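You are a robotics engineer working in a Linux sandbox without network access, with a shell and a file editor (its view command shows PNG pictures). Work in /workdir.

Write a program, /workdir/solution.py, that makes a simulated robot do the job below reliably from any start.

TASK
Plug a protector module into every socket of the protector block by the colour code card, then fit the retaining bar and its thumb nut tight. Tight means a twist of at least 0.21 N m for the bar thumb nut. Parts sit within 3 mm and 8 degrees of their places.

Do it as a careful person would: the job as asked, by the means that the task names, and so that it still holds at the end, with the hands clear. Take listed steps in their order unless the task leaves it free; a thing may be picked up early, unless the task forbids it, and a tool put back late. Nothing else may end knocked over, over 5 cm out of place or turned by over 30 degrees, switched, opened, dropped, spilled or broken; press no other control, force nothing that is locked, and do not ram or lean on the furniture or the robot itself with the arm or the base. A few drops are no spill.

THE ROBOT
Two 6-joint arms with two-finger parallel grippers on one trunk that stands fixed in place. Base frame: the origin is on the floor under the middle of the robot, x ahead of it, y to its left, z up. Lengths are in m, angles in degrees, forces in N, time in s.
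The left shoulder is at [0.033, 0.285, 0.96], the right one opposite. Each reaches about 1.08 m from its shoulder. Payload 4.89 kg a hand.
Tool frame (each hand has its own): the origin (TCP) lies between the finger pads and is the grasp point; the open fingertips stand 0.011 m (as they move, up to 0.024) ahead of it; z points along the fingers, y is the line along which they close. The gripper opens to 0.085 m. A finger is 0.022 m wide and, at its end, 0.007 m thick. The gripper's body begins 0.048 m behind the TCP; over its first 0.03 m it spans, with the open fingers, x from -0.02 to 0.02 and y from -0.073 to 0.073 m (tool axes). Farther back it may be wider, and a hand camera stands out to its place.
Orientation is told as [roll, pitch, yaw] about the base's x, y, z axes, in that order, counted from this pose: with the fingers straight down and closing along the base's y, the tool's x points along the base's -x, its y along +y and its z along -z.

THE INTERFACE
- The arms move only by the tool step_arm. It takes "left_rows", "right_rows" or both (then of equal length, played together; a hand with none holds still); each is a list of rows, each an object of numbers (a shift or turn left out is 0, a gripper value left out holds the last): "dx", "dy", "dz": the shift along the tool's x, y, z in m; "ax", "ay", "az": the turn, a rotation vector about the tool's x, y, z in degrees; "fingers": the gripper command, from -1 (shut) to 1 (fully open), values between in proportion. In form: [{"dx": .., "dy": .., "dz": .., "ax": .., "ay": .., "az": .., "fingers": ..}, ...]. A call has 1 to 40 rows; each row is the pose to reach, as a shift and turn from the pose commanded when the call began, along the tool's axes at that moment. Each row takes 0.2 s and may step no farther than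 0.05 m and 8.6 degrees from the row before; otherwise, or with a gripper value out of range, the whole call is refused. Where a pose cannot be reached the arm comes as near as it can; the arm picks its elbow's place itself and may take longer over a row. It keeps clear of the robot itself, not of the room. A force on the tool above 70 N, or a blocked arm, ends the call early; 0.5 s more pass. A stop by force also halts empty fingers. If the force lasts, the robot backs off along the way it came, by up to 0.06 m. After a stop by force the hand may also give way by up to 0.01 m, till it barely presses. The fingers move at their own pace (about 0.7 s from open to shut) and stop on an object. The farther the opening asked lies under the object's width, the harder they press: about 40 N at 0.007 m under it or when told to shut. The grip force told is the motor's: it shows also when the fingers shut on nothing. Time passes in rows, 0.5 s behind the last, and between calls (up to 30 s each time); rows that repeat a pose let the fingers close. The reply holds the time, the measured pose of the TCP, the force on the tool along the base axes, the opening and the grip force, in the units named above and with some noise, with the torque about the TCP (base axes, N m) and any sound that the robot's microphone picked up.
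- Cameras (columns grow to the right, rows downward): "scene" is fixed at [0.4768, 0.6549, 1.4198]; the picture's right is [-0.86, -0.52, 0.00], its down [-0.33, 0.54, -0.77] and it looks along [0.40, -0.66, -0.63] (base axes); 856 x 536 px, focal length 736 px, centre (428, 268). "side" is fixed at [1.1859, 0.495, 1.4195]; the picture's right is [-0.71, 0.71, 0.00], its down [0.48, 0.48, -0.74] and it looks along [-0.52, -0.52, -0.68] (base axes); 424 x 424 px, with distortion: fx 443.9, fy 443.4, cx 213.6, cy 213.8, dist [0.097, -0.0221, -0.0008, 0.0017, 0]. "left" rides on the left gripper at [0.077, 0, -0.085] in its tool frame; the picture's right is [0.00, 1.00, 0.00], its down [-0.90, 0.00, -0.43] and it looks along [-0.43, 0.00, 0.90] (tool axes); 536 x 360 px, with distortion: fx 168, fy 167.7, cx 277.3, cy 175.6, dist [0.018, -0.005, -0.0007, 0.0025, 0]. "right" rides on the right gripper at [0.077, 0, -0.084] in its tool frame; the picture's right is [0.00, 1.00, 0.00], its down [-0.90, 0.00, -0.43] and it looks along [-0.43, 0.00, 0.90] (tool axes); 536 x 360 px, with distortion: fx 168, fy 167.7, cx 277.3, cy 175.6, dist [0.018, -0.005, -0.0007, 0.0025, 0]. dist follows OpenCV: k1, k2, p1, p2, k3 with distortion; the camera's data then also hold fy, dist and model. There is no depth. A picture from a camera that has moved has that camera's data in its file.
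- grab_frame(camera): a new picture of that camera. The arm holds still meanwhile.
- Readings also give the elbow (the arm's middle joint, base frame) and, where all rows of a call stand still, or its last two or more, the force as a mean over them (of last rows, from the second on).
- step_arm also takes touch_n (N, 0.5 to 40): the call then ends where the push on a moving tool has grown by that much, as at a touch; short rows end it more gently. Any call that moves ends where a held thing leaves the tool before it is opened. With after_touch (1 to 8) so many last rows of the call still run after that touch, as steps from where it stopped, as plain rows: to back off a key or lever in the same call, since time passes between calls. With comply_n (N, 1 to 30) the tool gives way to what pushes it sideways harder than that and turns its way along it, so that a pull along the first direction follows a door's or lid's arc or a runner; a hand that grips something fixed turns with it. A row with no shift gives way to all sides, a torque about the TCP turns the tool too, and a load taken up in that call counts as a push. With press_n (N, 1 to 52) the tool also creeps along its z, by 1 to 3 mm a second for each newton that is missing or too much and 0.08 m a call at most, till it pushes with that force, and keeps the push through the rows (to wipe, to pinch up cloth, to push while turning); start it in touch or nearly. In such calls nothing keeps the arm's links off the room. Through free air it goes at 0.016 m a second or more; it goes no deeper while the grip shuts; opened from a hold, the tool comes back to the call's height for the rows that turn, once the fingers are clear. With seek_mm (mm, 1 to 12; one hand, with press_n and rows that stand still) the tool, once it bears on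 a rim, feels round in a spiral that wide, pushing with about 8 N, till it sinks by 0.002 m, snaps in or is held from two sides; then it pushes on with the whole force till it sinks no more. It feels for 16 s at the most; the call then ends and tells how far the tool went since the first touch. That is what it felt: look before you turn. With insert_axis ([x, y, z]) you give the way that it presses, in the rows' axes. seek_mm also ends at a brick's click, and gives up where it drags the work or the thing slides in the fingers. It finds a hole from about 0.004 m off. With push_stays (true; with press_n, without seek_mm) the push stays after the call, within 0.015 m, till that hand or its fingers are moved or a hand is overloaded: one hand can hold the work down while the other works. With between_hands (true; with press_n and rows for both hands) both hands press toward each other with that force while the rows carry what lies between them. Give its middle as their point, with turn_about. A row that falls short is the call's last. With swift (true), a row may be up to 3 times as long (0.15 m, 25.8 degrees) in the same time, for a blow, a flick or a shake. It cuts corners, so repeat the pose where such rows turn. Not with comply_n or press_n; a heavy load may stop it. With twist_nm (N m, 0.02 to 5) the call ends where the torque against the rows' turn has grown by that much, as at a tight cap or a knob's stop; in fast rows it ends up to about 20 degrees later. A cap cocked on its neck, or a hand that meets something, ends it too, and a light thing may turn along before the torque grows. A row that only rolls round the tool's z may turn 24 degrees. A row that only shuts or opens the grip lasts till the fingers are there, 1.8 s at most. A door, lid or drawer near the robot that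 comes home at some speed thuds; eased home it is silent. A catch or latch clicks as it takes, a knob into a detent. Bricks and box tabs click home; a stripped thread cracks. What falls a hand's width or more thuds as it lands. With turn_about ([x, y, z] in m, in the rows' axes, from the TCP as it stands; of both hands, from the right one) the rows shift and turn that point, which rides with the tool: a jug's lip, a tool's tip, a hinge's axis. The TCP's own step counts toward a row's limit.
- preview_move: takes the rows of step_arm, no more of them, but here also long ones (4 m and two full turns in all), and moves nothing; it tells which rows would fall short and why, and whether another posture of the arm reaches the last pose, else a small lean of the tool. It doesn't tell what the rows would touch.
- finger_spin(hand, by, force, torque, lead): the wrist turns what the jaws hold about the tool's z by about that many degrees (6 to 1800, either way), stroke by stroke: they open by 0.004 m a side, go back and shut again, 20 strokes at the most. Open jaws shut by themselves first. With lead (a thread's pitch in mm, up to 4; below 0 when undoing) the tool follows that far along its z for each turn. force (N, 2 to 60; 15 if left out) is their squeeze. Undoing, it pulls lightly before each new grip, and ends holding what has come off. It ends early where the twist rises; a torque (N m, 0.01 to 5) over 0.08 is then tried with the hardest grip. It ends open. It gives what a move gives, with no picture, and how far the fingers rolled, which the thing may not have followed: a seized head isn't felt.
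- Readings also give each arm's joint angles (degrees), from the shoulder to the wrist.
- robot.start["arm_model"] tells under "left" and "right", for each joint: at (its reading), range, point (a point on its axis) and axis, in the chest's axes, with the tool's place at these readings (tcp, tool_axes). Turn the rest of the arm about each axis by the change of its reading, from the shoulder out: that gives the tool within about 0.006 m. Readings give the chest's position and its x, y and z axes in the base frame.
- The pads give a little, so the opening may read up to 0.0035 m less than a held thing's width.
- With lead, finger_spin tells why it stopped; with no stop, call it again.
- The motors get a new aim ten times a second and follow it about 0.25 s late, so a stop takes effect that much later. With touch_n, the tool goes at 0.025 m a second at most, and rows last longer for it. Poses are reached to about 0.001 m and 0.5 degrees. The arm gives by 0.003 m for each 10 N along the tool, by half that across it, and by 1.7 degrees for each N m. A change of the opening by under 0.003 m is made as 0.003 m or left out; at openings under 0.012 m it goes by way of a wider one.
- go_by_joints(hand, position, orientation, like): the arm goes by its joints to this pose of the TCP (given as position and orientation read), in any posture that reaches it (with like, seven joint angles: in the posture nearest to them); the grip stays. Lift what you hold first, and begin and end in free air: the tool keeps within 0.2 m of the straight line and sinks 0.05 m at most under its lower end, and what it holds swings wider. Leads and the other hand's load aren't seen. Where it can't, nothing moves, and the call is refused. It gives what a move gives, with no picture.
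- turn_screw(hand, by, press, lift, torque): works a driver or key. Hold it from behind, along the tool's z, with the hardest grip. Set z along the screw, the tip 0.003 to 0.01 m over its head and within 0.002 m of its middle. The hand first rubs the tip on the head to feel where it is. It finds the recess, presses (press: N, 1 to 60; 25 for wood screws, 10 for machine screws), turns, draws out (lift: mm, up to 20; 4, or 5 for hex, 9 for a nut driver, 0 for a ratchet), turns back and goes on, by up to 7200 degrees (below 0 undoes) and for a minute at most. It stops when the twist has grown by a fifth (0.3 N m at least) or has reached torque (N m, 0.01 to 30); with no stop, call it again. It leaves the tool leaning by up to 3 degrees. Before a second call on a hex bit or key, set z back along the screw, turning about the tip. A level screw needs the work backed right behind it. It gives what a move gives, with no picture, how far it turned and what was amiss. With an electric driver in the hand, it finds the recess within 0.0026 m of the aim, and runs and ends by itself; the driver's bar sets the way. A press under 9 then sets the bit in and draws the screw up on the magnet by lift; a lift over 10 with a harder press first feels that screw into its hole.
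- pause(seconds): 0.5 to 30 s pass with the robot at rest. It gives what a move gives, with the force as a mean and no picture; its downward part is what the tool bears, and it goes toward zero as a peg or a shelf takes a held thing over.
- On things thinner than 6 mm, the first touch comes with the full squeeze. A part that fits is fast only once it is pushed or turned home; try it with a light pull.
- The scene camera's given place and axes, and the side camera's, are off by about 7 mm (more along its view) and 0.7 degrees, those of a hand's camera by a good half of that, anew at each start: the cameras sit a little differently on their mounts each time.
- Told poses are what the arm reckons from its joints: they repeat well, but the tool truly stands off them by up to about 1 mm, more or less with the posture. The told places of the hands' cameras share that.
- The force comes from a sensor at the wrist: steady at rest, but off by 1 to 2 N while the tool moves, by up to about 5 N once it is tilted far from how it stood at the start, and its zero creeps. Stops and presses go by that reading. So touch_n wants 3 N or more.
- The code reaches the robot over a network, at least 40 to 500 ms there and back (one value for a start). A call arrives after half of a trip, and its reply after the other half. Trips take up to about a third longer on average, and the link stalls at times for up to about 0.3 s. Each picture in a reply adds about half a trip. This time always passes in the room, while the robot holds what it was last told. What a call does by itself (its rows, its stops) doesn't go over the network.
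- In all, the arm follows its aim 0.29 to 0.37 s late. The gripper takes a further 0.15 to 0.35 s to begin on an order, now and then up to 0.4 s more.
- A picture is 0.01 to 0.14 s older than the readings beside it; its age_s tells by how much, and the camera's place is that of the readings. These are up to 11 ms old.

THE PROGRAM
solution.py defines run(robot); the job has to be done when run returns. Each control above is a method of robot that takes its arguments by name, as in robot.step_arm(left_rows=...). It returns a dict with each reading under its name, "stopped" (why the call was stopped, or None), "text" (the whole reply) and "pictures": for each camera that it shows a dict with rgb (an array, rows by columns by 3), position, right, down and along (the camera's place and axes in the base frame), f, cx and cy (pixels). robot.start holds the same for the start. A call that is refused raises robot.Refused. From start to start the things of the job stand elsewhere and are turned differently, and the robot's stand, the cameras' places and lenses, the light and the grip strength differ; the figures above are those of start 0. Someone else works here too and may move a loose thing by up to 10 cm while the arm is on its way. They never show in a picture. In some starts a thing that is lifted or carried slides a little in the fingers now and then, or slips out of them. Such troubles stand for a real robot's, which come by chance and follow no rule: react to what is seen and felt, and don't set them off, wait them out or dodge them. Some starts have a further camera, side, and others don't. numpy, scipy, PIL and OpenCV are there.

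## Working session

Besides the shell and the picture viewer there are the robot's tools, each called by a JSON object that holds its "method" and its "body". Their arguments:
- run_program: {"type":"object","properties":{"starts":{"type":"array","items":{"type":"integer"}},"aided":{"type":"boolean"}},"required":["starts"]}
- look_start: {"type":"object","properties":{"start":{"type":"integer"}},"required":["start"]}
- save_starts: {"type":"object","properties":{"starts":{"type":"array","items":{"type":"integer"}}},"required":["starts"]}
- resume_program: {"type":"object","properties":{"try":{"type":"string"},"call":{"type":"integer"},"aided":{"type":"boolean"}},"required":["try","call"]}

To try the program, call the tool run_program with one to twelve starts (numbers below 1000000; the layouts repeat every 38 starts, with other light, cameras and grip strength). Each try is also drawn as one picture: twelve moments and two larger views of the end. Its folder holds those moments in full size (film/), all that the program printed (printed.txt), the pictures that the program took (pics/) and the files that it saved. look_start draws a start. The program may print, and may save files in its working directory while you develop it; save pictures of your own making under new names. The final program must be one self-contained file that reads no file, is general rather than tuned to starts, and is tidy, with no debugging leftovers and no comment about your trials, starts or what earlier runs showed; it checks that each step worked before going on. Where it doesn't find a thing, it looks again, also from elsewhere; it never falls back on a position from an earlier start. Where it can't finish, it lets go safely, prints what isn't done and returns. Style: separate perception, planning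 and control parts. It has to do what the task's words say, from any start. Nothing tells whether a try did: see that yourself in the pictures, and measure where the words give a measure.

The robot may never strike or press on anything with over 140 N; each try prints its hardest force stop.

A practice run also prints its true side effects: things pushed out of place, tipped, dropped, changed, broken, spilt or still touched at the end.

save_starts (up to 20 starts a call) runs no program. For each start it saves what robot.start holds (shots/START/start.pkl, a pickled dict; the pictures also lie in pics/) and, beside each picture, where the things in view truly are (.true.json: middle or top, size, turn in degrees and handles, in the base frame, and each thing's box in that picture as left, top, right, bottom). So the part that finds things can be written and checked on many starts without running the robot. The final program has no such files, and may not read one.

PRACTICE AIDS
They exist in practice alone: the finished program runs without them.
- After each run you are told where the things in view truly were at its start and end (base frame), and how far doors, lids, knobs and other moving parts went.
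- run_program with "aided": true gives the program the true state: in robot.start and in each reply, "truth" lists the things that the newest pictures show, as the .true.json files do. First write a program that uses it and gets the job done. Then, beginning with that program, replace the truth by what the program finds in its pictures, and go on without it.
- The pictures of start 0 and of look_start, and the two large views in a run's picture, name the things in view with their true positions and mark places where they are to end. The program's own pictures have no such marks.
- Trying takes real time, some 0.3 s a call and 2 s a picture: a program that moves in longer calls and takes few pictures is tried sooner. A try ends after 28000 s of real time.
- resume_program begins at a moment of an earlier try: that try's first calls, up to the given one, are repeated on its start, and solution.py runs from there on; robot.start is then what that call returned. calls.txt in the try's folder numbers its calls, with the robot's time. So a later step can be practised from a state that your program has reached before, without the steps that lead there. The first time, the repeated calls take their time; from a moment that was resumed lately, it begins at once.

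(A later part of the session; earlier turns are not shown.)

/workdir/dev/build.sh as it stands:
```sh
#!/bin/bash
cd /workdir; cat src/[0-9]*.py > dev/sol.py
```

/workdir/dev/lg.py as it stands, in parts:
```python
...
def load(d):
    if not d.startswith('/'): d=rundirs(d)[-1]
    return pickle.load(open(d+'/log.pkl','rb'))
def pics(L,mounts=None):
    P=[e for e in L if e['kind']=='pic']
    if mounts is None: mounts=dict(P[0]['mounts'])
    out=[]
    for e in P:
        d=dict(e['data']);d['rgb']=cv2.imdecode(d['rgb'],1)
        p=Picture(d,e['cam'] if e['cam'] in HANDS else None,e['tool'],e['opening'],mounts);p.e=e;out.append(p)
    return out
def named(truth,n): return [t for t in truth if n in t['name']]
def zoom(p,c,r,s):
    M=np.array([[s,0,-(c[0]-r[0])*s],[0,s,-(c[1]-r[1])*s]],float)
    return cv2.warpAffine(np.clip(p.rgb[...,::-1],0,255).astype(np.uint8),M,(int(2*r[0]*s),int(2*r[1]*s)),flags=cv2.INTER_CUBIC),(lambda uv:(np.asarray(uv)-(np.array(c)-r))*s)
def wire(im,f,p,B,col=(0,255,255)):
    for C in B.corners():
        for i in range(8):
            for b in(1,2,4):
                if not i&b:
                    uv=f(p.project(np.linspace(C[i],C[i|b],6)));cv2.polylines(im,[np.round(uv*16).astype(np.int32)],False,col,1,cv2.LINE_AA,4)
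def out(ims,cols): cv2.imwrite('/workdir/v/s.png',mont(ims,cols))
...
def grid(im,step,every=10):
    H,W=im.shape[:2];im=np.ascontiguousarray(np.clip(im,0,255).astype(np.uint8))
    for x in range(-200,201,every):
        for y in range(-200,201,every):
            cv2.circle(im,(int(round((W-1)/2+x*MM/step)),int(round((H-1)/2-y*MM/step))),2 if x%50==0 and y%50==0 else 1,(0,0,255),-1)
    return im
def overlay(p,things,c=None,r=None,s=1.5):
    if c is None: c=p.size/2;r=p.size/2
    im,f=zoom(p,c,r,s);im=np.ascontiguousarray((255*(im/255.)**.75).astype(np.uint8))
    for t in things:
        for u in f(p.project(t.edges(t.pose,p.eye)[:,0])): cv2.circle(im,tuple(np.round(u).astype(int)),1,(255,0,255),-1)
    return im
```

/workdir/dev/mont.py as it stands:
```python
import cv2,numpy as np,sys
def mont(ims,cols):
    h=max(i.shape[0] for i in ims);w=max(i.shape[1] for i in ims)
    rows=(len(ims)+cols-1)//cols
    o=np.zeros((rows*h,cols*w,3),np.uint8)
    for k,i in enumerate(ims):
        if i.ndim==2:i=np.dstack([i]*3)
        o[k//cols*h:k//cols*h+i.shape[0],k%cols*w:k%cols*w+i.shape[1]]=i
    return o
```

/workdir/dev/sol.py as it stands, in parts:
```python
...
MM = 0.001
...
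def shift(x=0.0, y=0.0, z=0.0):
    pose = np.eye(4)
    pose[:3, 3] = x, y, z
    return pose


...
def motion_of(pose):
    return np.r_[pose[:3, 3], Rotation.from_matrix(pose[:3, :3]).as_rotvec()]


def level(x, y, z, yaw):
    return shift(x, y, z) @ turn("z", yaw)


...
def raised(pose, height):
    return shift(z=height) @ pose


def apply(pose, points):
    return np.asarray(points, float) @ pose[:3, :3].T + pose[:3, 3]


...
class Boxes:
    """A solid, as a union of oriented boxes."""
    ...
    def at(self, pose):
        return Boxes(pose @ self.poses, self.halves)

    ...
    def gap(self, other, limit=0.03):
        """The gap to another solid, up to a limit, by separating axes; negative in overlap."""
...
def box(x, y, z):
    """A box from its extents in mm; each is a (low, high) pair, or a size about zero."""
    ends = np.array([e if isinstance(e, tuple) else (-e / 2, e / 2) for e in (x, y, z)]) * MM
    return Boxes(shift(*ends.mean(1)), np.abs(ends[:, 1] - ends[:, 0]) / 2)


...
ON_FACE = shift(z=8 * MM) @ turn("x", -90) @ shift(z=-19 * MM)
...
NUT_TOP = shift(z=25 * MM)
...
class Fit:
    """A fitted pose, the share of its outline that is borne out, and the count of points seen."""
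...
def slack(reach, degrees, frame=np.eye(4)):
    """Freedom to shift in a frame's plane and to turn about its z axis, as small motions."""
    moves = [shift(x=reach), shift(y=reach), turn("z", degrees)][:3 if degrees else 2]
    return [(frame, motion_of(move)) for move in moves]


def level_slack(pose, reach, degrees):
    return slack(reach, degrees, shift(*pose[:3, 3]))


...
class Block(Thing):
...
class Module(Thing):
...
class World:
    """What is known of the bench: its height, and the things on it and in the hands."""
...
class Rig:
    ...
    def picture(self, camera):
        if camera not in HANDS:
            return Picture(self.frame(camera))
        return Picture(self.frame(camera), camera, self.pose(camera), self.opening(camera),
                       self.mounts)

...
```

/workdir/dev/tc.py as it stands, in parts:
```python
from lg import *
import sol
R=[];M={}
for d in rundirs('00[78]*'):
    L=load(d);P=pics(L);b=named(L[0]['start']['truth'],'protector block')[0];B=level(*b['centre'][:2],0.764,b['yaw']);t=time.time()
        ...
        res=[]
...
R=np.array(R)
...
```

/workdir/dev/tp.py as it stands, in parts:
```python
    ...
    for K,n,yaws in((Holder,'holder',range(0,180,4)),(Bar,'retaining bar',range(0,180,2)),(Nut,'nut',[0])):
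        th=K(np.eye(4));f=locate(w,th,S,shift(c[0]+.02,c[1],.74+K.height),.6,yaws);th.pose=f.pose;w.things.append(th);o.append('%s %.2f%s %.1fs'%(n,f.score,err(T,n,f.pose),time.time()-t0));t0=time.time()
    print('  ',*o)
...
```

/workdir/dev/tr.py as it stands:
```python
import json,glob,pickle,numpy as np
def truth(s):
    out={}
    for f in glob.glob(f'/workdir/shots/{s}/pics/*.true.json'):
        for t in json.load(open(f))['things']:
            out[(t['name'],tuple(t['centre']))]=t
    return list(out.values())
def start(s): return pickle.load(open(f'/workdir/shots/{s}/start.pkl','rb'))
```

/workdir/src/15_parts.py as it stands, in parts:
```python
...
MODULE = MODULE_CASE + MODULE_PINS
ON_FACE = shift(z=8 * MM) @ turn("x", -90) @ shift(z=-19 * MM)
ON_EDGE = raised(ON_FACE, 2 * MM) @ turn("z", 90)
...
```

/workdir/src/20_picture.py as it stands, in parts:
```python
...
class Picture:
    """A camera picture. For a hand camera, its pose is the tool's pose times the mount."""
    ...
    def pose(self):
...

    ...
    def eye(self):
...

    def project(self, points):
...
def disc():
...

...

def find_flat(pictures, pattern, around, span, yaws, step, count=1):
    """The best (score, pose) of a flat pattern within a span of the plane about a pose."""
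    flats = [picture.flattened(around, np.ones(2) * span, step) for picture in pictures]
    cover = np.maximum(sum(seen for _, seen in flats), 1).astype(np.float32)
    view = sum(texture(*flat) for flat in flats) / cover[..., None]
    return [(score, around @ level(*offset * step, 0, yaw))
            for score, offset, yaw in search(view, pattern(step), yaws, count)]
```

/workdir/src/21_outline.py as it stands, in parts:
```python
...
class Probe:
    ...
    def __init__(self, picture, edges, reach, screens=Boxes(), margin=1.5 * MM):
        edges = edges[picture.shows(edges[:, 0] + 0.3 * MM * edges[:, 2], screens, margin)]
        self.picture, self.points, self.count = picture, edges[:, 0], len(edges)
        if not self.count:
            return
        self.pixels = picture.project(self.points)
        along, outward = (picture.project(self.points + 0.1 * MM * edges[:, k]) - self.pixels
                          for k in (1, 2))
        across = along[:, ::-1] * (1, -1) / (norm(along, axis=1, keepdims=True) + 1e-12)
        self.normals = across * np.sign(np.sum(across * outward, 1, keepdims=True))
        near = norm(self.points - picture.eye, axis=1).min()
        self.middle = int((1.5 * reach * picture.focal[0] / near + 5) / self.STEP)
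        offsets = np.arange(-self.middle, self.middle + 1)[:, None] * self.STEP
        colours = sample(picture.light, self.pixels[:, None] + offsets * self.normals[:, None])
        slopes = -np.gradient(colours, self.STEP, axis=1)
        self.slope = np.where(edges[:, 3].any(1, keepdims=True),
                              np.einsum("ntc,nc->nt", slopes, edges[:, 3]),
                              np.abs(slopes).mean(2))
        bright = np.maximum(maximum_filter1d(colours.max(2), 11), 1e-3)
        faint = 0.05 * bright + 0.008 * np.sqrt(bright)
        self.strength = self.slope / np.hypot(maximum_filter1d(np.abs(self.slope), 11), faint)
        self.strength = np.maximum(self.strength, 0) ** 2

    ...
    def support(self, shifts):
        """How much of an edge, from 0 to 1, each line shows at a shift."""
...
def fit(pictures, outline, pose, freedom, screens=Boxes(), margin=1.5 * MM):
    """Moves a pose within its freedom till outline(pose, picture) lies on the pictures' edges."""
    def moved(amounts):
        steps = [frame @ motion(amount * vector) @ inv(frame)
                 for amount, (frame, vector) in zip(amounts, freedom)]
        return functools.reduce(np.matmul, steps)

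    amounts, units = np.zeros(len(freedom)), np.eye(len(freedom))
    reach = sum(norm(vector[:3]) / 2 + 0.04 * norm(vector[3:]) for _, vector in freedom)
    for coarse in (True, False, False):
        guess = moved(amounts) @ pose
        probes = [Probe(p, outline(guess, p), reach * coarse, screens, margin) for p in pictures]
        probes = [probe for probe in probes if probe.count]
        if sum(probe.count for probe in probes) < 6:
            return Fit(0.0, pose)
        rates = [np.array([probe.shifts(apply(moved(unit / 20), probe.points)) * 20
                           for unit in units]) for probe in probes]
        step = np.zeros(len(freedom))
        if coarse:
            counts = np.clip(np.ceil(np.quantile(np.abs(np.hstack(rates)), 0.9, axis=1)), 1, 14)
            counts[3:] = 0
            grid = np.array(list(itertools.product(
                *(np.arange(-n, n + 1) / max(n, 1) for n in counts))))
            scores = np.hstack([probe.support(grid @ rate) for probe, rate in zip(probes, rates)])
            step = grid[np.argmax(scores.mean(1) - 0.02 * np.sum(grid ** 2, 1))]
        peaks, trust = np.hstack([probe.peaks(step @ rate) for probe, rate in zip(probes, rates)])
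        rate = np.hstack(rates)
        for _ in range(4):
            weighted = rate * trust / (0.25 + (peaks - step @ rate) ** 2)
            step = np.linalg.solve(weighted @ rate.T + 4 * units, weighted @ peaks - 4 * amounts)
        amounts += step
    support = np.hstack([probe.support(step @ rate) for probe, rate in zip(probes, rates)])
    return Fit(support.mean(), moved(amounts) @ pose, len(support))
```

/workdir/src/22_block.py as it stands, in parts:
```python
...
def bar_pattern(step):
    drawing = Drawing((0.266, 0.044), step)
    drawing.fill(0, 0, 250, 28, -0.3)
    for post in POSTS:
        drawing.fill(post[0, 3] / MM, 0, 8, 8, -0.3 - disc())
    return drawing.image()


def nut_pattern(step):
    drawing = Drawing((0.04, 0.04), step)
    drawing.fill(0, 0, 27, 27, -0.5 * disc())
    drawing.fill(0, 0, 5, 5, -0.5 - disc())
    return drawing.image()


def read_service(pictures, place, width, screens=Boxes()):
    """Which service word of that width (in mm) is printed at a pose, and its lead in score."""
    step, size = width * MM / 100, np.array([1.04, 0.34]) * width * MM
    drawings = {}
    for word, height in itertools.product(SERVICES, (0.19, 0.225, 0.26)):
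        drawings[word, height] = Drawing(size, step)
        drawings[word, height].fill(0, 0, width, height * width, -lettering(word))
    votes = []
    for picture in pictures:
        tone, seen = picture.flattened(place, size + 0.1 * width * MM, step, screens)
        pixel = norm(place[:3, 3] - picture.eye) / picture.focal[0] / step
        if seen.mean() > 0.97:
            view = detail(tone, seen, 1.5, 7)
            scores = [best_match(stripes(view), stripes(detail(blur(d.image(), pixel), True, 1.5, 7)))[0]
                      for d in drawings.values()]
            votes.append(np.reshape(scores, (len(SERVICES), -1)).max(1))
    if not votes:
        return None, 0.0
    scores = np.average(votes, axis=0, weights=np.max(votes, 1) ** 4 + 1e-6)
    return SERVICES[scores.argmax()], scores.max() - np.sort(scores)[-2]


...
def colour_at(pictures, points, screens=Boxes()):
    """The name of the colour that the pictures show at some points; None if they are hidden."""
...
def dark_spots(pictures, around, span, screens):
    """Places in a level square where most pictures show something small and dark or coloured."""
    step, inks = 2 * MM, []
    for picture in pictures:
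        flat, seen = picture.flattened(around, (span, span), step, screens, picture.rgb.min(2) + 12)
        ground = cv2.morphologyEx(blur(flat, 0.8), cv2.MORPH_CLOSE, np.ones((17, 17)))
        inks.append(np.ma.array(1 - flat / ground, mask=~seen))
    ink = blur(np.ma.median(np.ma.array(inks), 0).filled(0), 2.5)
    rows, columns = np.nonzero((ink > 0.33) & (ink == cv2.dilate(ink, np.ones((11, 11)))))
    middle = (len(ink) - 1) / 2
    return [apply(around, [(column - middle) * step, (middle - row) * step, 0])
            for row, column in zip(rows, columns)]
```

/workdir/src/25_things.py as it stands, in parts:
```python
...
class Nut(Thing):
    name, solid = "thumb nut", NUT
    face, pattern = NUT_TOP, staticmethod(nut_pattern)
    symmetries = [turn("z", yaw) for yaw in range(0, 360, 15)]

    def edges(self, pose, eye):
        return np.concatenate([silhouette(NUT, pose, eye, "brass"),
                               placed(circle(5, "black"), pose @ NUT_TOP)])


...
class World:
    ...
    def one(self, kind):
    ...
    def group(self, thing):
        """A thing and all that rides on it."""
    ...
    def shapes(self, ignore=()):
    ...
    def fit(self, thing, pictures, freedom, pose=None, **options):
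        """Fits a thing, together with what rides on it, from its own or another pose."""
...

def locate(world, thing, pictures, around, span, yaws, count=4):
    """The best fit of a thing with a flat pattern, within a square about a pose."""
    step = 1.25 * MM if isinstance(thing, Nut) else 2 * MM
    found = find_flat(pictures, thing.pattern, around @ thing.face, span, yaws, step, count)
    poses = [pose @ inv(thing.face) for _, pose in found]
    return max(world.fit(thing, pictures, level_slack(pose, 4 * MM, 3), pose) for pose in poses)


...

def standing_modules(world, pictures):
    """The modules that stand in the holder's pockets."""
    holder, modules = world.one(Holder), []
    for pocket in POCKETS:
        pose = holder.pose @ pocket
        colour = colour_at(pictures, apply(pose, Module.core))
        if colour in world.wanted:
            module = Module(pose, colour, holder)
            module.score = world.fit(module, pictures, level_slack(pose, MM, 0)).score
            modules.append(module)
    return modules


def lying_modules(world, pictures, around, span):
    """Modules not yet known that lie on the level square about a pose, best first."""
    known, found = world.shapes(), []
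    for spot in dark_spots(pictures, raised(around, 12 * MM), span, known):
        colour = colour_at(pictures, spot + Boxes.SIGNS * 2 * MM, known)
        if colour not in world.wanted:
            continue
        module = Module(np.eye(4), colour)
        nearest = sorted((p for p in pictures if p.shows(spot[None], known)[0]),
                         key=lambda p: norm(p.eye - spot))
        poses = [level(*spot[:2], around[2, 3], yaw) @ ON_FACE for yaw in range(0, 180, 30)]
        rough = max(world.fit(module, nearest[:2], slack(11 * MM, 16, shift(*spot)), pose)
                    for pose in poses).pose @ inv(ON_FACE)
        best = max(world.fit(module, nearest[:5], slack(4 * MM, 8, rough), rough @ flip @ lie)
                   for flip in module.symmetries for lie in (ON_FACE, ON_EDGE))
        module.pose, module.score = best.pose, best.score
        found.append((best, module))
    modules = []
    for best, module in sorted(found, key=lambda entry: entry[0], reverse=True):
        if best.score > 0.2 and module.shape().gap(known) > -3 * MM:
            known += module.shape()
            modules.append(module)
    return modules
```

View /workdir/v/s.png

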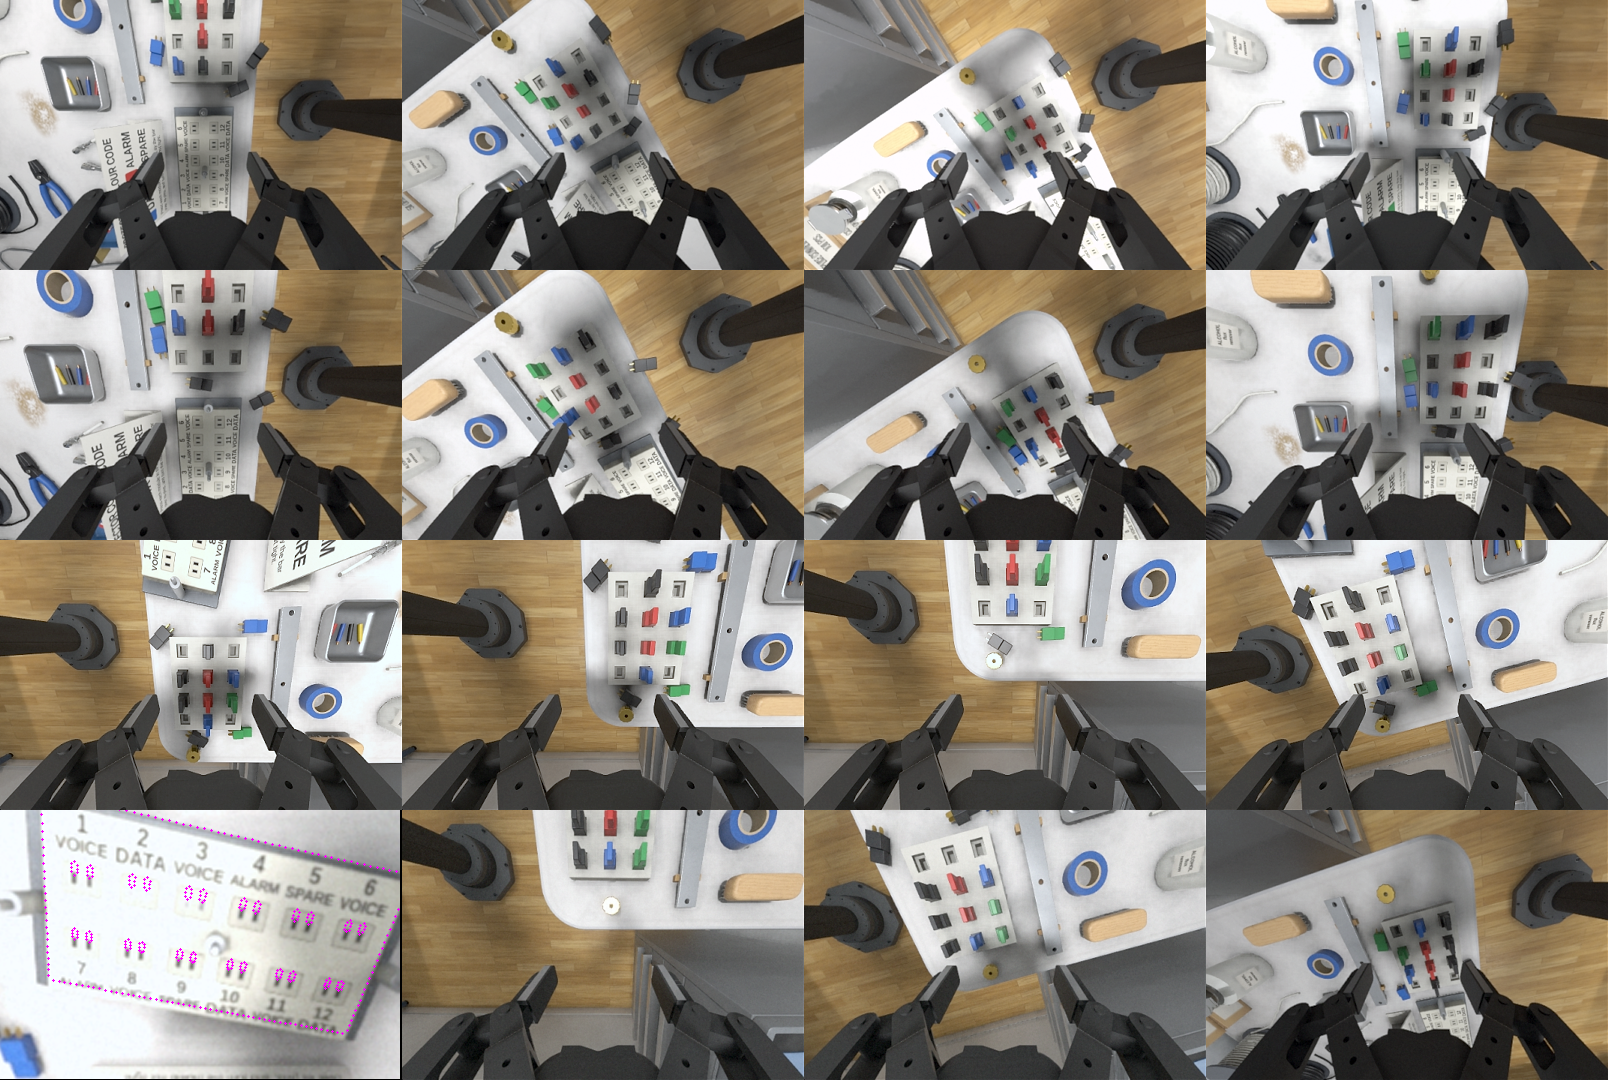

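```bash
cd /workdir/src; python3 - <<'E'
s=open('22_block.py').read()
s=s.replace('''screens, picture.rgb.min(2) + 12)''','''screens, picture.rgb + 12)''').replace("np.ma.array(1 - flat / ground, mask=~seen)","np.ma.array((1 - flat / ground).max(2), mask=~seen)").replace("ink > 0.33","ink > 0.28")
a=s.index('def nut_pattern');b=s.index('def read_service');s=s[:a]+s[b:]
s=s.replace("250, 28, -0.3)","250, 28, -0.18)").replace("-0.3 - disc()","-0.18 - disc()")
open('22_block.py','w').write(s)
s=open('20_picture.py').read()
s=s.replace("yaws, step, count=1):\n    \"\"\"The best (score, pose)","yaws, step, count=1, screens=Boxes()):\n    \"\"\"The best (score, pose)").replace("np.ones(2) * span, step)","np.ones(2) * span, step, screens)")
open('20_picture.py','w').write(s)
s=open('25_things.py').read()
s=s.replace('''    face, pattern = NUT_TOP, staticmethod(nut_pattern)
''','').replace('''    step = 1.25 * MM if isinstance(thing, Nut) else 2 * MM
    found = find_flat(pictures, thing.pattern, around @ thing.face, span, yaws, step, count)
''','''    found = find_flat(pictures, thing.pattern, around @ thing.face, span, yaws, 2 * MM, count,
                      world.shapes(world.group(thing)))
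''').replace("yaws, count=4)","yaws, count=8)")
s=s.replace('''def standing_modules''','''def locate_nut(world, pictures, around, span):
    """The best fit of the nut, standing on the level square about a pose."""
    nut = world.one(Nut) or Nut(np.eye(4))
    known = world.shapes([nut])
    poses = [shift(*spot[:2], around[2, 3])
             for spot in dark_spots(pictures, raised(around, 22 * MM), span, known)
             if any(colour_at([p], spot + Boxes.SIGNS * 4 * MM) == "brass" for p in pictures)]
    return max((world.fit(nut, pictures, level_slack(pose, 10 * MM, 0), pose) for pose in poses),
               default=Fit(0.0, around))


def standing_modules''')
open('25_things.py','w').write(s)
s=open('../dev/tp.py').read()
s=s.replace("f=locate(w,th,S,shift(c[0]+.02,c[1],.74+K.height),.6,yaws)","A=shift(c[0]+.02,c[1],.74+K.height);f=locate_nut(w,S,A,.6) if K is Nut else locate(w,th,S,A,.6,yaws)")
open('../dev/tp.py','w').write(s)
E
cd ../dev; ./build.sh; python3 tc.py | grep -e start30 -e start21 | cut -c1-110; python3 tp.py '007*' | grep -e holder -e lying | cut -c1-260
```

```text
007_start21 l 0.81 [-1.5 -5.  -2.1] [-1.8 -4.7 -2.1  3.2  3.4  0.9] 5 [-0.3 -0.8  1.2] -0.41 [-0.23 -0.3  -0.2
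007_start21 r 0.79 [ 1.8 -0.2  2.9] [ 1.2  0.2  2.8  4.6  2.7 -3.9] 5 [ 0.1 -0.5 -0.1] -0.19 [-0.06 -0.1  -0.2
007_start30 l 0.80 [ 1.5 -2.5 -6.7] [ 2.3 -1.5 -6.9  8.8 -5.9  0.1] 5 [-0.  -0.5  0.2] -0.26 [-0.18 -0.19 -0.3
007_start30 r 0.71 [1.7 0.5 4.3] [0.8 1.4 4.1 8.2 9.2 1.1] 5 [ 0.8 -1.6 -0.2] -0.27 [-0.05 -0.26 -0.27  0.1  -
   holder 0.66(0.7 -0.6 -0.0°) 0.9s retaining bar 0.67(1.5 -0.4 -0.2°) 1.3s nut 0.67(1.4 -1.5 -56.0°) 0.2s
  lying 5 gre0.66(1.5 -0.9 178.3°) bla0.64(0.8 -0.4 -179.9°) blu0.63(2.0 -0.9 178.8°) bla0.63(0.3 -0.6 179.7°) bla0.59(0.8 -0.2 179.3°) bla0.38(148.4 15.6 -78.7°) bla0.37(134.0 102.7 102.3°) bla0.29E(23.5 -154.6 -106.4°) blu0.26(147.6 57.1 -70.5°) bla0.21E(-11
   holder 0.68(0.5 -0.6 -0.0°) 0.9s retaining bar 0.72(0.7 -0.8 0.1°) 1.3s nut 0.62(0.5 -0.8 79.0°) 0.3s
  lying 5 bla0.70(0.7 -0.9 179.6°) bla0.67(0.2 0.2 -179.4°) gre0.66(1.2 -0.6 178.5°) blu0.65(1.1 -0.3 -179.0°) bla0.45(155.9 88.6 76.7°) bla0.29E(157.5 10.2 129.5°) bla0.26(119.3 44.4 150.8°) bla0.24E(123.9 -105.6 36.4°) blu0.23E(150.6 53.8 67.6°) blu0.22E(103
   holder 0.63(0.8 -0.4 -0.1°) 0.9s retaining bar 0.67(1.0 0.4 -0.4°) 1.4s nut 0.69(1.0 -0.2 -48.0°) 0.3s
  lying 3 gre0.72(0.6 0.4 -179.0°) gre0.71(1.3 -0.2 -178.6°) bla0.65(0.5 -0.6 -179.9°) bla0.54(2.7 -126.8 99.7°) bla0.43E(166.4 61.7 -131.6°) bla0.30E(-164.2 -1.9 -101.8°) blu0.26(135.0 110.4 111.7°) bla0.24(134.5 -59.0 168.3°) 3.5
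   holder 0.65(0.1 0.4 -0.0°) 0.9s retaining bar 0.61(0.8 0.3 -0.4°) 1.3s nut 0.70(0.3 0.1 -22.0°) 0.2s
  lying 4 gre0.69(1.1 0.0 179.7°) blu0.65(1.1 0.1 -179.3°) blu0.65(0.9 1.0 178.9°) bla0.40(171.5 29.9 -169.1°) bla0.29E(156.7 45.0 137.1°) bla0.25(117.8 -78.3 -172.4°) blu0.24(165.6 -8.2 -144.2°) bla0.21E(119.5 54.3 80.5°) blu0.21E(105.2 21.9 49.3°) 3.0
   holder 0.59(0.6 -0.7 0.1°) 0.9s retaining bar 0.63(0.5 -0.2 0.4°) 1.4s nut 0.42(1.1 -1.0 -76.0°) 0.2s
  lying 3 gre0.68(1.2 -0.6 -178.7°) bla0.37E(0.3 -3.9 -147.9°) blu0.28(186.9 20.9 88.9°) bla0.26(121.1 98.2 -73.2°) 1.8
   holder 0.62(0.0 -0.1 -0.0°) 0.9s retaining bar 0.67(-0.3 0.3 -0.1°) 1.4s nut 0.53(-0.6 0.7 55.0°) 0.3s
  lying 3 bla0.75E(0.0 0.9 134.9°) blu0.74(0.6 0.0 177.9°) bla0.73(-0.0 0.8 179.5°) bla0.40(140.2 24.6 -103.1°) bla0.28E(145.2 -33.9 -94.3°) bla0.28(135.5 -14.4 -80.5°) blu0.23E(165.0 -13.9 -159.9°) bla0.22(107.6 -48.7 -121.4°) 3.0
   holder 0.66(0.5 -1.0 -0.1°) 0.9s retaining bar 0.69(0.8 -1.1 -0.5°) 1.4s nut 0.55(0.3 -0.7 34.0°) 0.3s
  lying 4 gre0.70(0.8 -1.6 178.1°) blu0.70(0.8 -0.4 -177.4°) bla0.64(1.3 -1.4 -179.5°) bla0.33(149.6 13.9 -92.5°) bla0.27E(162.4 -54.9 40.6°) bla0.27(140.9 -27.8 -87.5°) bla0.26(49.2 -94.8 -7.9°) bla0.21E(123.4 -45.6 1.2°) 3.8
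   holder 0.65(-0.1 -0.3 0.2°) 0.9s retaining bar 0.70(0.2 0.8 -0.3°) 1.3s nut 0.63(0.3 -0.8 -10.0°) 0.3s
  lying 3 gre0.68(0.9 0.5 178.7°) blu0.66(0.7 0.3 178.9°) bla0.30E(-171.5 -12.0 53.2°) bla0.29(151.1 -33.7 -93.3°) bla0.29E(-128.3 169.9 178.0°) bla0.27E(133.0 46.8 131.9°) bla0.26(117.8 -73.2 -101.4°) blu0.21(104.6 13.4 57.0°) 4.4
```

```bash
cd /workdir/dev; cat >> tp.py <<'E'
    if len(sys.argv)>2:
        ims=globals().get('ims',[])
        for c in {tuple(t['centre']) for t in named(T+L[0]['start']['truth'],'protector module') if t['tilt']>9}:
            if not any(m.score>.55 and norm(apply(m.pose,(0,0,.0145))-c)<.004 for m in ms):
                print('MISS',c);ims+=[overlay(p,ms,p.project(c),(40,30),4) for p in S]
if len(sys.argv)>2: out(ims,4)
E
python3 tp.py '007*' v | grep -e MISS -e block | cut -c1-40; cat > t.py <<'E'
from lg import *
M=pickle.load(open('mounts.pkl','rb'));d='007_start30'
L=load(d);P=pics(L,M[d]);b=named(L[0]['start']['truth'],'protector block')[0];B=level(*b['centre'][:2],0.764,b['yaw'])
w=World();k=Block(B);w.things=[k]
for o in [(0,0,0,0),(.003,0,0,0),(0,.002,0,0),(0,0,0,1),(.003,.002,0,1)]:
    f=w.fit(k,P[:1],level_slack(B,.005,3),B@level(*o));print(f.score,motion_of(inv(B)@f.pose)*1000)
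print([t['centre'] for p in P[:10] for t in named(p.e['truth'],'block')])
E
python3 t.py
```

```text
/007_start1 block 0.87(-0.9 -0.0 -0.1°) 
/007_start4 block 0.87(-0.6 -0.9 -0.2°) 
MISS (0.681, -0.141, 0.748)
007_start19 block 0.82(-0.5 -0.5 -0.0°) 
007_start20 block 0.88(-0.9 -1.0 -0.1°) 
MISS (0.745, 0.009, 0.748)
007_start21 block 0.64(-1.1 -1.2 -0.2°) 
MISS (0.858, 0.144, 0.748)
MISS (0.807, -0.007, 0.748)
007_start27 block 0.80(-0.4 -0.2 -0.3°) 
007_start30 block 0.43(-5.2 0.4 -0.3°) 0
MISS (0.86, -0.214, 0.748)
007_start36 block 0.88(-1.2 -0.5 0.0°) 0
MISS (0.801, -0.136, 0.748)
0.692317308309178 [ -0.56   0.52   0.     0.     0.   -10.21]
0.685108468348021 [-0.56  0.61  0.    0.    0.   -8.96]
0.6934853819217941 [ -0.56   0.49   0.     0.     0.   -10.  ]
0.690358415499695 [-0.56  0.56  0.    0.    0.   -9.63]
0.4276623094734883 [-0.58  5.2   0.    0.    0.   -4.66]
[[0.863, 0.164, 0.77], [0.863, 0.164, 0.77], [0.863, 0.164, 0.77], [0.863, 0.164, 0.77], [0.863, 0.164, 0.77], [0.863, 0.164, 0.77], [0.863, 0.164, 0.77], [0.863, 0.164, 0.77], [0.863, 0.164, 0.77], [0.863, 0.164, 0.77]]
```

View /workdir/v/s.png

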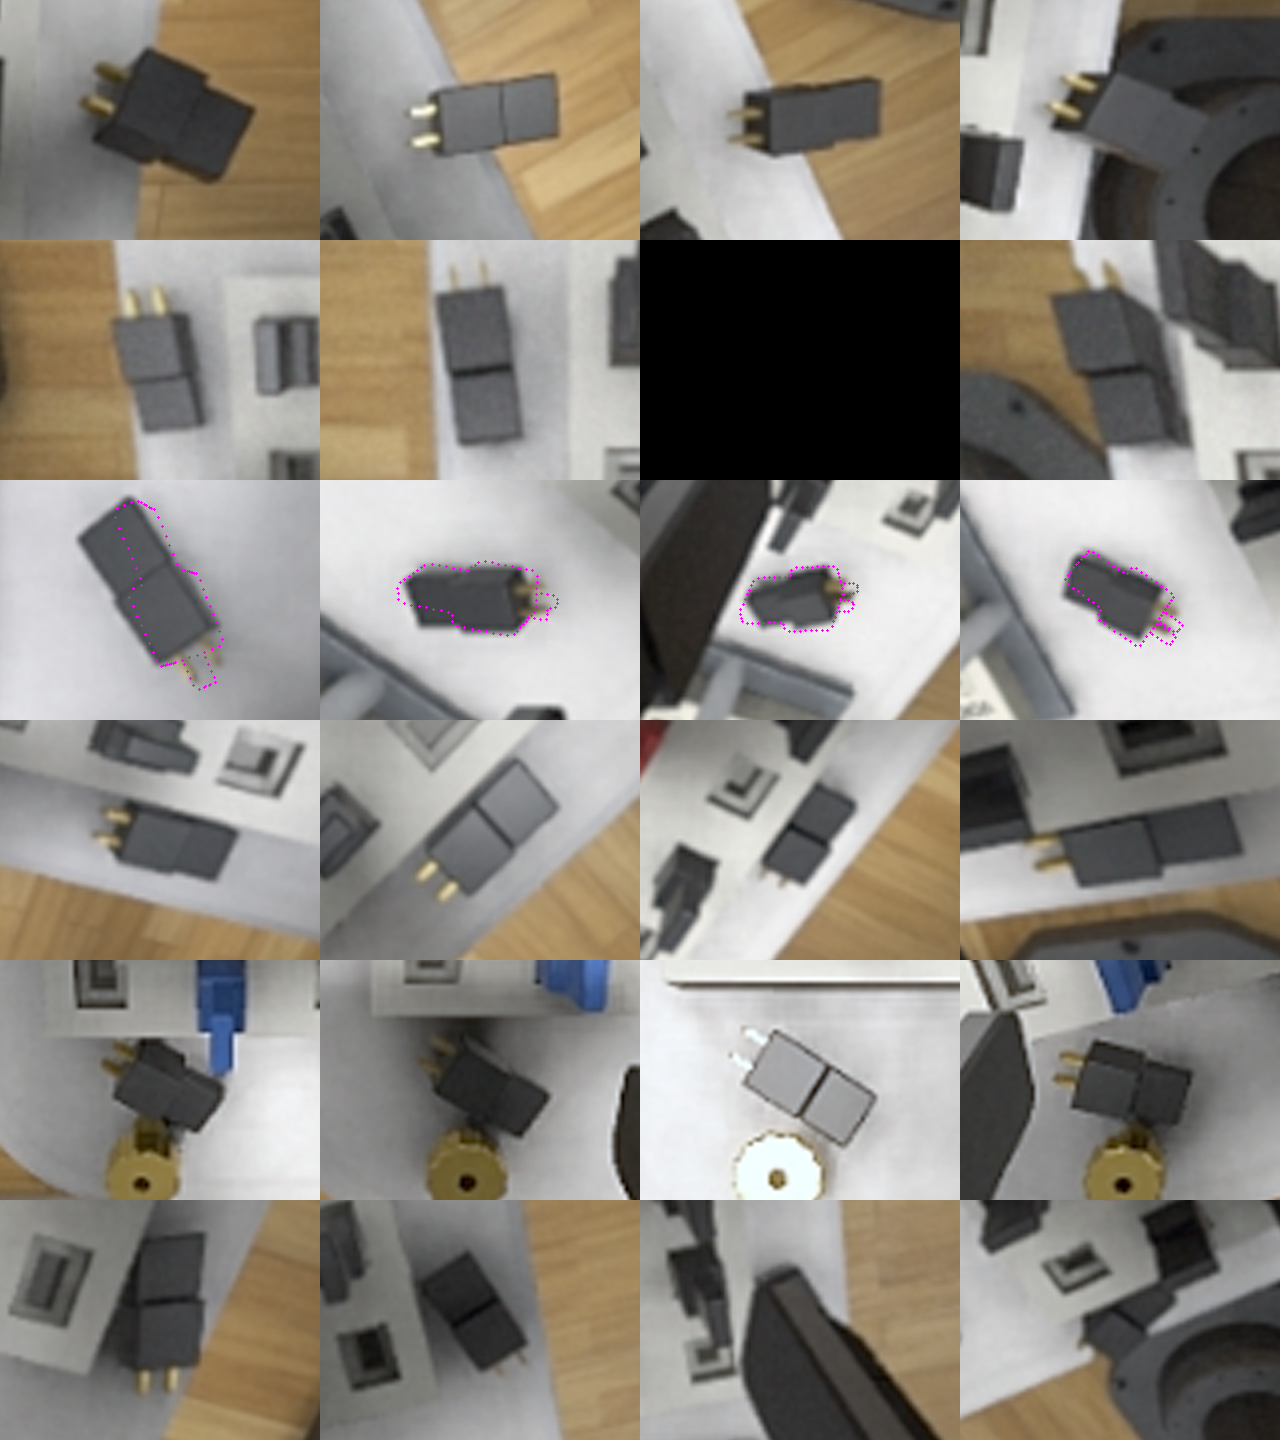

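```bash
cd /workdir/dev; python3 - <<'E'
s=open('tp.py').read()
s=s.replace("print('MISS',c);","sp=dark_spots(S,shift(*c[:2],.752),.3,w.shapes());sp=min(sp,key=lambda q:norm(q-c));print('MISS',c,(sp-c)*1000,colour_at(S,sp+Boxes.SIGNS*.002,w.shapes()),[(round(f.score,2),f.count) for f in [w.fit(Module(np.eye(4),'black'),S,slack(.011,16,shift(*sp)),level(*sp[:2],.74,y)@ON_FACE) for y in range(0,360,30)]]);")
open('tp.py','w').write(s)
E
python3 tp.py '007*' v | grep -e MISS | sed 's/np.float..//g'
```

```text
MISS (0.681, -0.141, 0.748) [11. -5.  4.] black [((0.14), 303), ((0.16), 297), ((0.18), 282), ((0.17), 267), ((0.15), 298), ((0.15), 302), ((0.23), 305), ((0.16), 297), ((0.34), 286), ((0.3), 284), ((0.13), 292), ((0.29), 301)]
MISS (0.745, 0.009, 0.748) [ 3. -3.  4.] black [((0.4), 228), ((0.26), 224), ((0.27), 147), ((0.46), 117), ((0.41), 110), ((0.24), 170), ((0.67), 230), ((0.62), 227), ((0.22), 199), ((0.39), 177), ((0.28), 172), ((0.21), 225)]
MISS (0.858, 0.144, 0.748) [ 1. -5.  4.] black [((0.26), 279), ((0.23), 278), ((0.26), 269), ((0.26), 281), ((0.36), 294), ((0.32), 272), ((0.2), 275), ((0.33), 278), ((0.36), 272), ((0.27), 306), ((0.68), 291), ((0.67), 291)]
MISS (0.807, -0.007, 0.748) [ 1. -9.  4.] black [((0.3), 226), ((0.32), 255), ((0.27), 112), ((0.54), 108), ((0.49), 106), ((0.34), 196), ((0.67), 246), ((0.28), 240), ((0.22), 184), ((0.29), 191), ((0.22), 194), ((0.18), 272)]
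MISS (0.86, -0.214, 0.748) [ 5. -7.  4.] black [((0.23), 194), ((0.21), 259), ((0.29), 308), ((0.29), 292), ((0.22), 244), ((0.32), 231), ((0.22), 237), ((0.29), 264), ((0.62), 303), ((0.26), 304), ((0.35), 180), ((0.56), 178)]
MISS (0.801, -0.136, 0.748) [ 3. -5.  4.] black [((0.21), 140), ((0.34), 177), ((0.26), 142), ((0.35), 103), ((0.46), 90), ((0.27), 139), ((0.66), 197), ((0.67), 197), ((0.28), 152), ((0.47), 166), ((0.24), 160), ((0.18), 155)]
```

```bash
cd /workdir/src; python3 - <<'E'
s=open('25_things.py').read()
a=s.index("        poses = [level(*spot[:2], around[2, 3], yaw) @ ON_FACE");b=s.index("        best = max(world.fit(module, nearest[:5]")
s=s[:a]+'''        tries = [world.fit(module, nearest[:3], slack(13 * MM, 16, shift(*spot)),
                           level(*spot[:2], around[2, 3], yaw) @ ON_FACE)
                 for yaw in range(0, 360, 30)]
        tries = [t for t in tries if t.score > 0.25 and MODULE.at(t.pose).gap(known) > -4 * MM]
        if not tries:
            continue
        rough = max(tries).pose @ inv(ON_FACE)
'''+s[b:]
s=s.replace("slack(4 * MM, 8, rough)","slack(8 * MM, 12, rough)")
open('25_things.py','w').write(s)
s=open('15_parts.py').read().replace("shift(z=-19 * MM)","shift(z=-16 * MM)");open('15_parts.py','w').write(s)
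s=open('21_outline.py').read()
s=s.replace("self.strength = np.maximum(self.strength, 0) ** 2","self.strength = maximum_filter1d(np.maximum(self.strength, 0) ** 2, 3)")
open('21_outline.py','w').write(s)
E
cd ../dev; ./build.sh;  python3 tp.py '007*' | grep -e block -e lying -e up | sed 's/([^)]*°)//g' | cut -c1-200
```

```text
/007_start1 block 0.91 0.88 0.88 0.85 0.93
  up bla0.47(empty) bla0.94 bla0.48(empty) bla0.50(empty) blu0.81 red0.79 red0.78 bla0.92 bla0.51(empty) gre0.73 bla0.51(empty) blu0.81
  lying 5 gre0.74 bla0.73 blu0.73 bla0.72 bla0.69 bla0.46E bla0.43E bla0.36E blu0.34 blu0.31E 9.6
/007_start4 block 0.93 0.90 0.92 0.87 0.91
  up bla0.92 bla0.35(empty) bla0.92 bla0.43(empty) blu0.79 red0.78 red0.77 bla0.40(empty) gre0.76 bla0.39(empty) blu0.82 bla0.34(empty)
  lying 5 bla0.77 bla0.76 blu0.74 gre0.73 bla0.69 bla0.56 bla0.41E blu0.36 bla0.34 bla0.28 blu0.28E 7.8
007_start19 block 0.94 0.90 0.93 0.88 0.85
  up bla0.33(empty) bla0.91 bla0.92 bla0.87 blu0.84 red0.80 red0.80 bla0.93 bla0.30(empty) bla0.40(empty) blu0.82 blu0.83
  lying 3 gre0.79 gre0.78 bla0.72 bla0.58 bla0.49E bla0.36E bla0.34 bla0.33E 6.5
007_start20 block 0.90 0.90 0.88 0.90 0.85
  up bla0.92 bla0.91 bla0.41(empty) bla0.91 blu0.80 red0.79 red0.76 bla0.91 gre0.76 bla0.48(empty) bla0.39(empty) bla0.41(empty)
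  lying 4 bla0.78 gre0.77 blu0.75 blu0.74 bla0.49 bla0.35E bla0.33 blu0.30 6.7
007_start21 block 0.49 0.79 0.49 0.74 0.74
  up bla0.91 bla0.36(empty) bla0.93 bla0.37(empty) blu0.83 red0.77 red0.83 bla0.95 gre0.76 bla0.32(empty) blu0.83 blu0.81
  lying 3 bla0.79 bla0.78 gre0.77 bla0.32 blu0.30 3.6
007_start27 block 0.93 0.87 0.93 0.92 0.89
  up bla0.94 bla0.93 bla0.92 bla0.41(empty) blu0.81 red0.77 red0.82 bla0.35(empty) gre0.77 gre0.79 blu0.83 bla0.45(empty)
  lying 3 bla0.89E bla0.81 blu0.79 bla0.48 bla0.38 bla0.35E blu0.33E bla0.30E 5.8
007_start30 block 0.52 0.83 0.48 0.51 0.55
  up bla0.35(empty) bla0.91 bla0.93 bla0.39(empty) blu0.78 red0.81 red0.83 bla0.92 bla0.24(empty) gre0.77 blu0.84 bla0.31(empty)
  lying 4 blu0.80 bla0.77 gre0.76 bla0.70 bla0.51 bla0.35E bla0.34E bla0.34 blu0.28E blu0.25 7.3
007_start36 block 0.95 0.92 0.94 0.94 0.91
  up bla0.91 bla0.89 bla0.90 bla0.41(empty) blu0.79 red0.74 red0.82 bla0.86 bla0.21(empty) gre0.68 blu0.84 bla0.39(empty)
  lying 3 gre0.75 bla0.75 blu0.74 bla0.46E bla0.39E bla0.37E bla0.37 bla0.36 bla0.29 blu0.28 blu0.26 8.4
```

```bash
cd /workdir/dev; sed -i 's/^            step = grid\[np.argmax(\(.*\))\]$/&;print(counts,step,scores.mean(1).max(),probes[0].middle)/' sol.py; python3 t.py | head -10; ./build.sh
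```

```text
[6. 5. 4.] [-0.17  0.    0.  ] 0.789727598906156 27
0.8180138787848545 [-0.56  0.6   0.    0.    0.   -9.17]
[6. 5. 4.] [-0.33 -0.6  -0.25] 0.7099184416903264 27
0.8183442147233868 [-0.56  0.59  0.    0.    0.   -9.25]
[6. 5. 4.] [ 0.33 -0.2   0.  ] 0.7642804214762193 27
0.8166613367180591 [ -0.56   0.47   0.     0.     0.   -10.31]
[6. 5. 4.] [-0.17  0.   -0.5 ] 0.7821052424941761 27
0.8148418835710921 [-0.56  0.56  0.    0.    0.   -9.6 ]
[6. 5. 4.] [-0.67 -0.6  -0.5 ] 0.6569007961480495 27
0.5155979794398486 [-0.58  5.2   0.    0.    0.   -4.68]
```

```bash
cd /workdir/src; python3 - <<'E'
s=open('21_outline.py').read()
s=s.replace("for coarse in (True, False, False):","for coarse in (True, True, False):")
s=s.replace('''            scores = np.hstack([probe.support(grid @ rate) for probe, rate in zip(probes, rates)])
            step = grid[np.argmax(scores.mean(1) - 0.02 * np.sum(grid ** 2, 1))]
''','''            scores = np.hstack([probe.support((grid - amounts) @ rate)
                                for probe, rate in zip(probes, rates)])
            step = grid[np.argmax(scores.mean(1) - 0.02 * np.sum(grid ** 2, 1))] - amounts
''').replace("(1.5 * reach * picture.focal[0]","(2 * reach * picture.focal[0]")
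open('21_outline.py','w').write(s)
E
cd ../dev; ./build.sh;  python3 tp.py '007_start[23]*' | grep -e block -e lying  | sed 's/([^)]*°)//g' | cut -c1-200; grep -o 'stopped in[^{]*' ../runs/005_start1/out.txt | head -2; python3 - <<'E'
import re
for f in('../runs/006_start1/out.txt',):
    for l in open(f):
        if 'twist' in l or 'spin' in l: print(l[:700])
E
```

```text
007_start20 block 0.90 0.90 0.88 0.90 0.84
  lying 4 bla0.78 gre0.77 blu0.75 blu0.74 bla0.49 bla0.35 bla0.34E blu0.30E blu0.28E 8.8
007_start21 block 0.87 0.80 0.84 0.74 0.76
  lying 3 bla0.79 gre0.77 bla0.77 bla0.56 bla0.32 blu0.31 4.6
007_start27 block 0.93 0.87 0.92 0.91 0.89
  lying 3 bla0.90E bla0.81 blu0.79 bla0.49 bla0.38 bla0.38E bla0.37E blu0.32E 7.7
007_start30 block 0.81 0.83 0.82 0.87 0.83
  lying 4 blu0.80 bla0.77 gre0.76 bla0.70 bla0.52 bla0.36E bla0.36 bla0.34 blu0.28E blu0.27 9.9
007_start36 block 0.95 0.92 0.94 0.94 0.91
  lying 3 gre0.75 bla0.75 blu0.74 bla0.47 bla0.46E bla0.39E bla0.38E bla0.37 bla0.37 bla0.30 blu0.29E blu0.25 10.8
stopped in row 7 (right hand): the force on the tool changed by as much as was asked; the commanded pose now lies on the row's line, as far along as the tool got 
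stopped in row 7 (right hand)': "the force on the tool changed by as much as was asked; the commanded pose now lies on the row's line, as far along as the tool got"}
spin t=63.3 [0.7834, 0.0547, 0.837] [-0.1, 0.2, -90.4] F [-0.3, -0.4, 0.5] M [0.05, -0.01, -0.03] w 0.0422 0.0  {'fingers rolled': 360.0, 'strokes': 3}

spin t=126.2 [0.7834, 0.0552, 0.8357] [0.8, -0.1, -129.9] F [0.5, 0.0, 0.1] M [0.0, 0.1, 0.0] w 0.0422 0.1  {'fingers rolled': 940.0, 'strokes': 6}

spin t=198.0 [0.7833, 0.0551, 0.8327] [0.3, -0.4, -73.0] F [-0.5, -0.2, -0.5] M [0.05, -0.05, -0.01] w 0.0425 0.0 the twist at the wrist rose to the torque asked for {'fingers rolled': 853.0, 'strokes': 7}

the twist at the wrist rose to the torque asked for
```

```bash
cd /workdir/dev; cat > t.py <<'E'
from lg import *
import tr
ims=[]
for s in (0,2,6,11,19,21,28,33,36):
    S=tr.start(s);T=tr.truth(s);p=Picture(S['pictures']['scene'])
    C=np.array([t['centre'] for t in T]);b=named(T,'protector block')[0]['centre']
    x1=C[:,0].max()+.02;y0=C[:,1].min()-.02;y1=b[1]+.125
    im,f=zoom(p,p.size/2,p.size/2,.62)
    wire(im,f,p,box((C[:,0].min()*1000-20,x1*1000+80),(y0*1000-80,y1*1000+80),(740,870)))
    ims.append(im)
out(ims,3)
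E
python3 t.py
```

```text
(no output)
```

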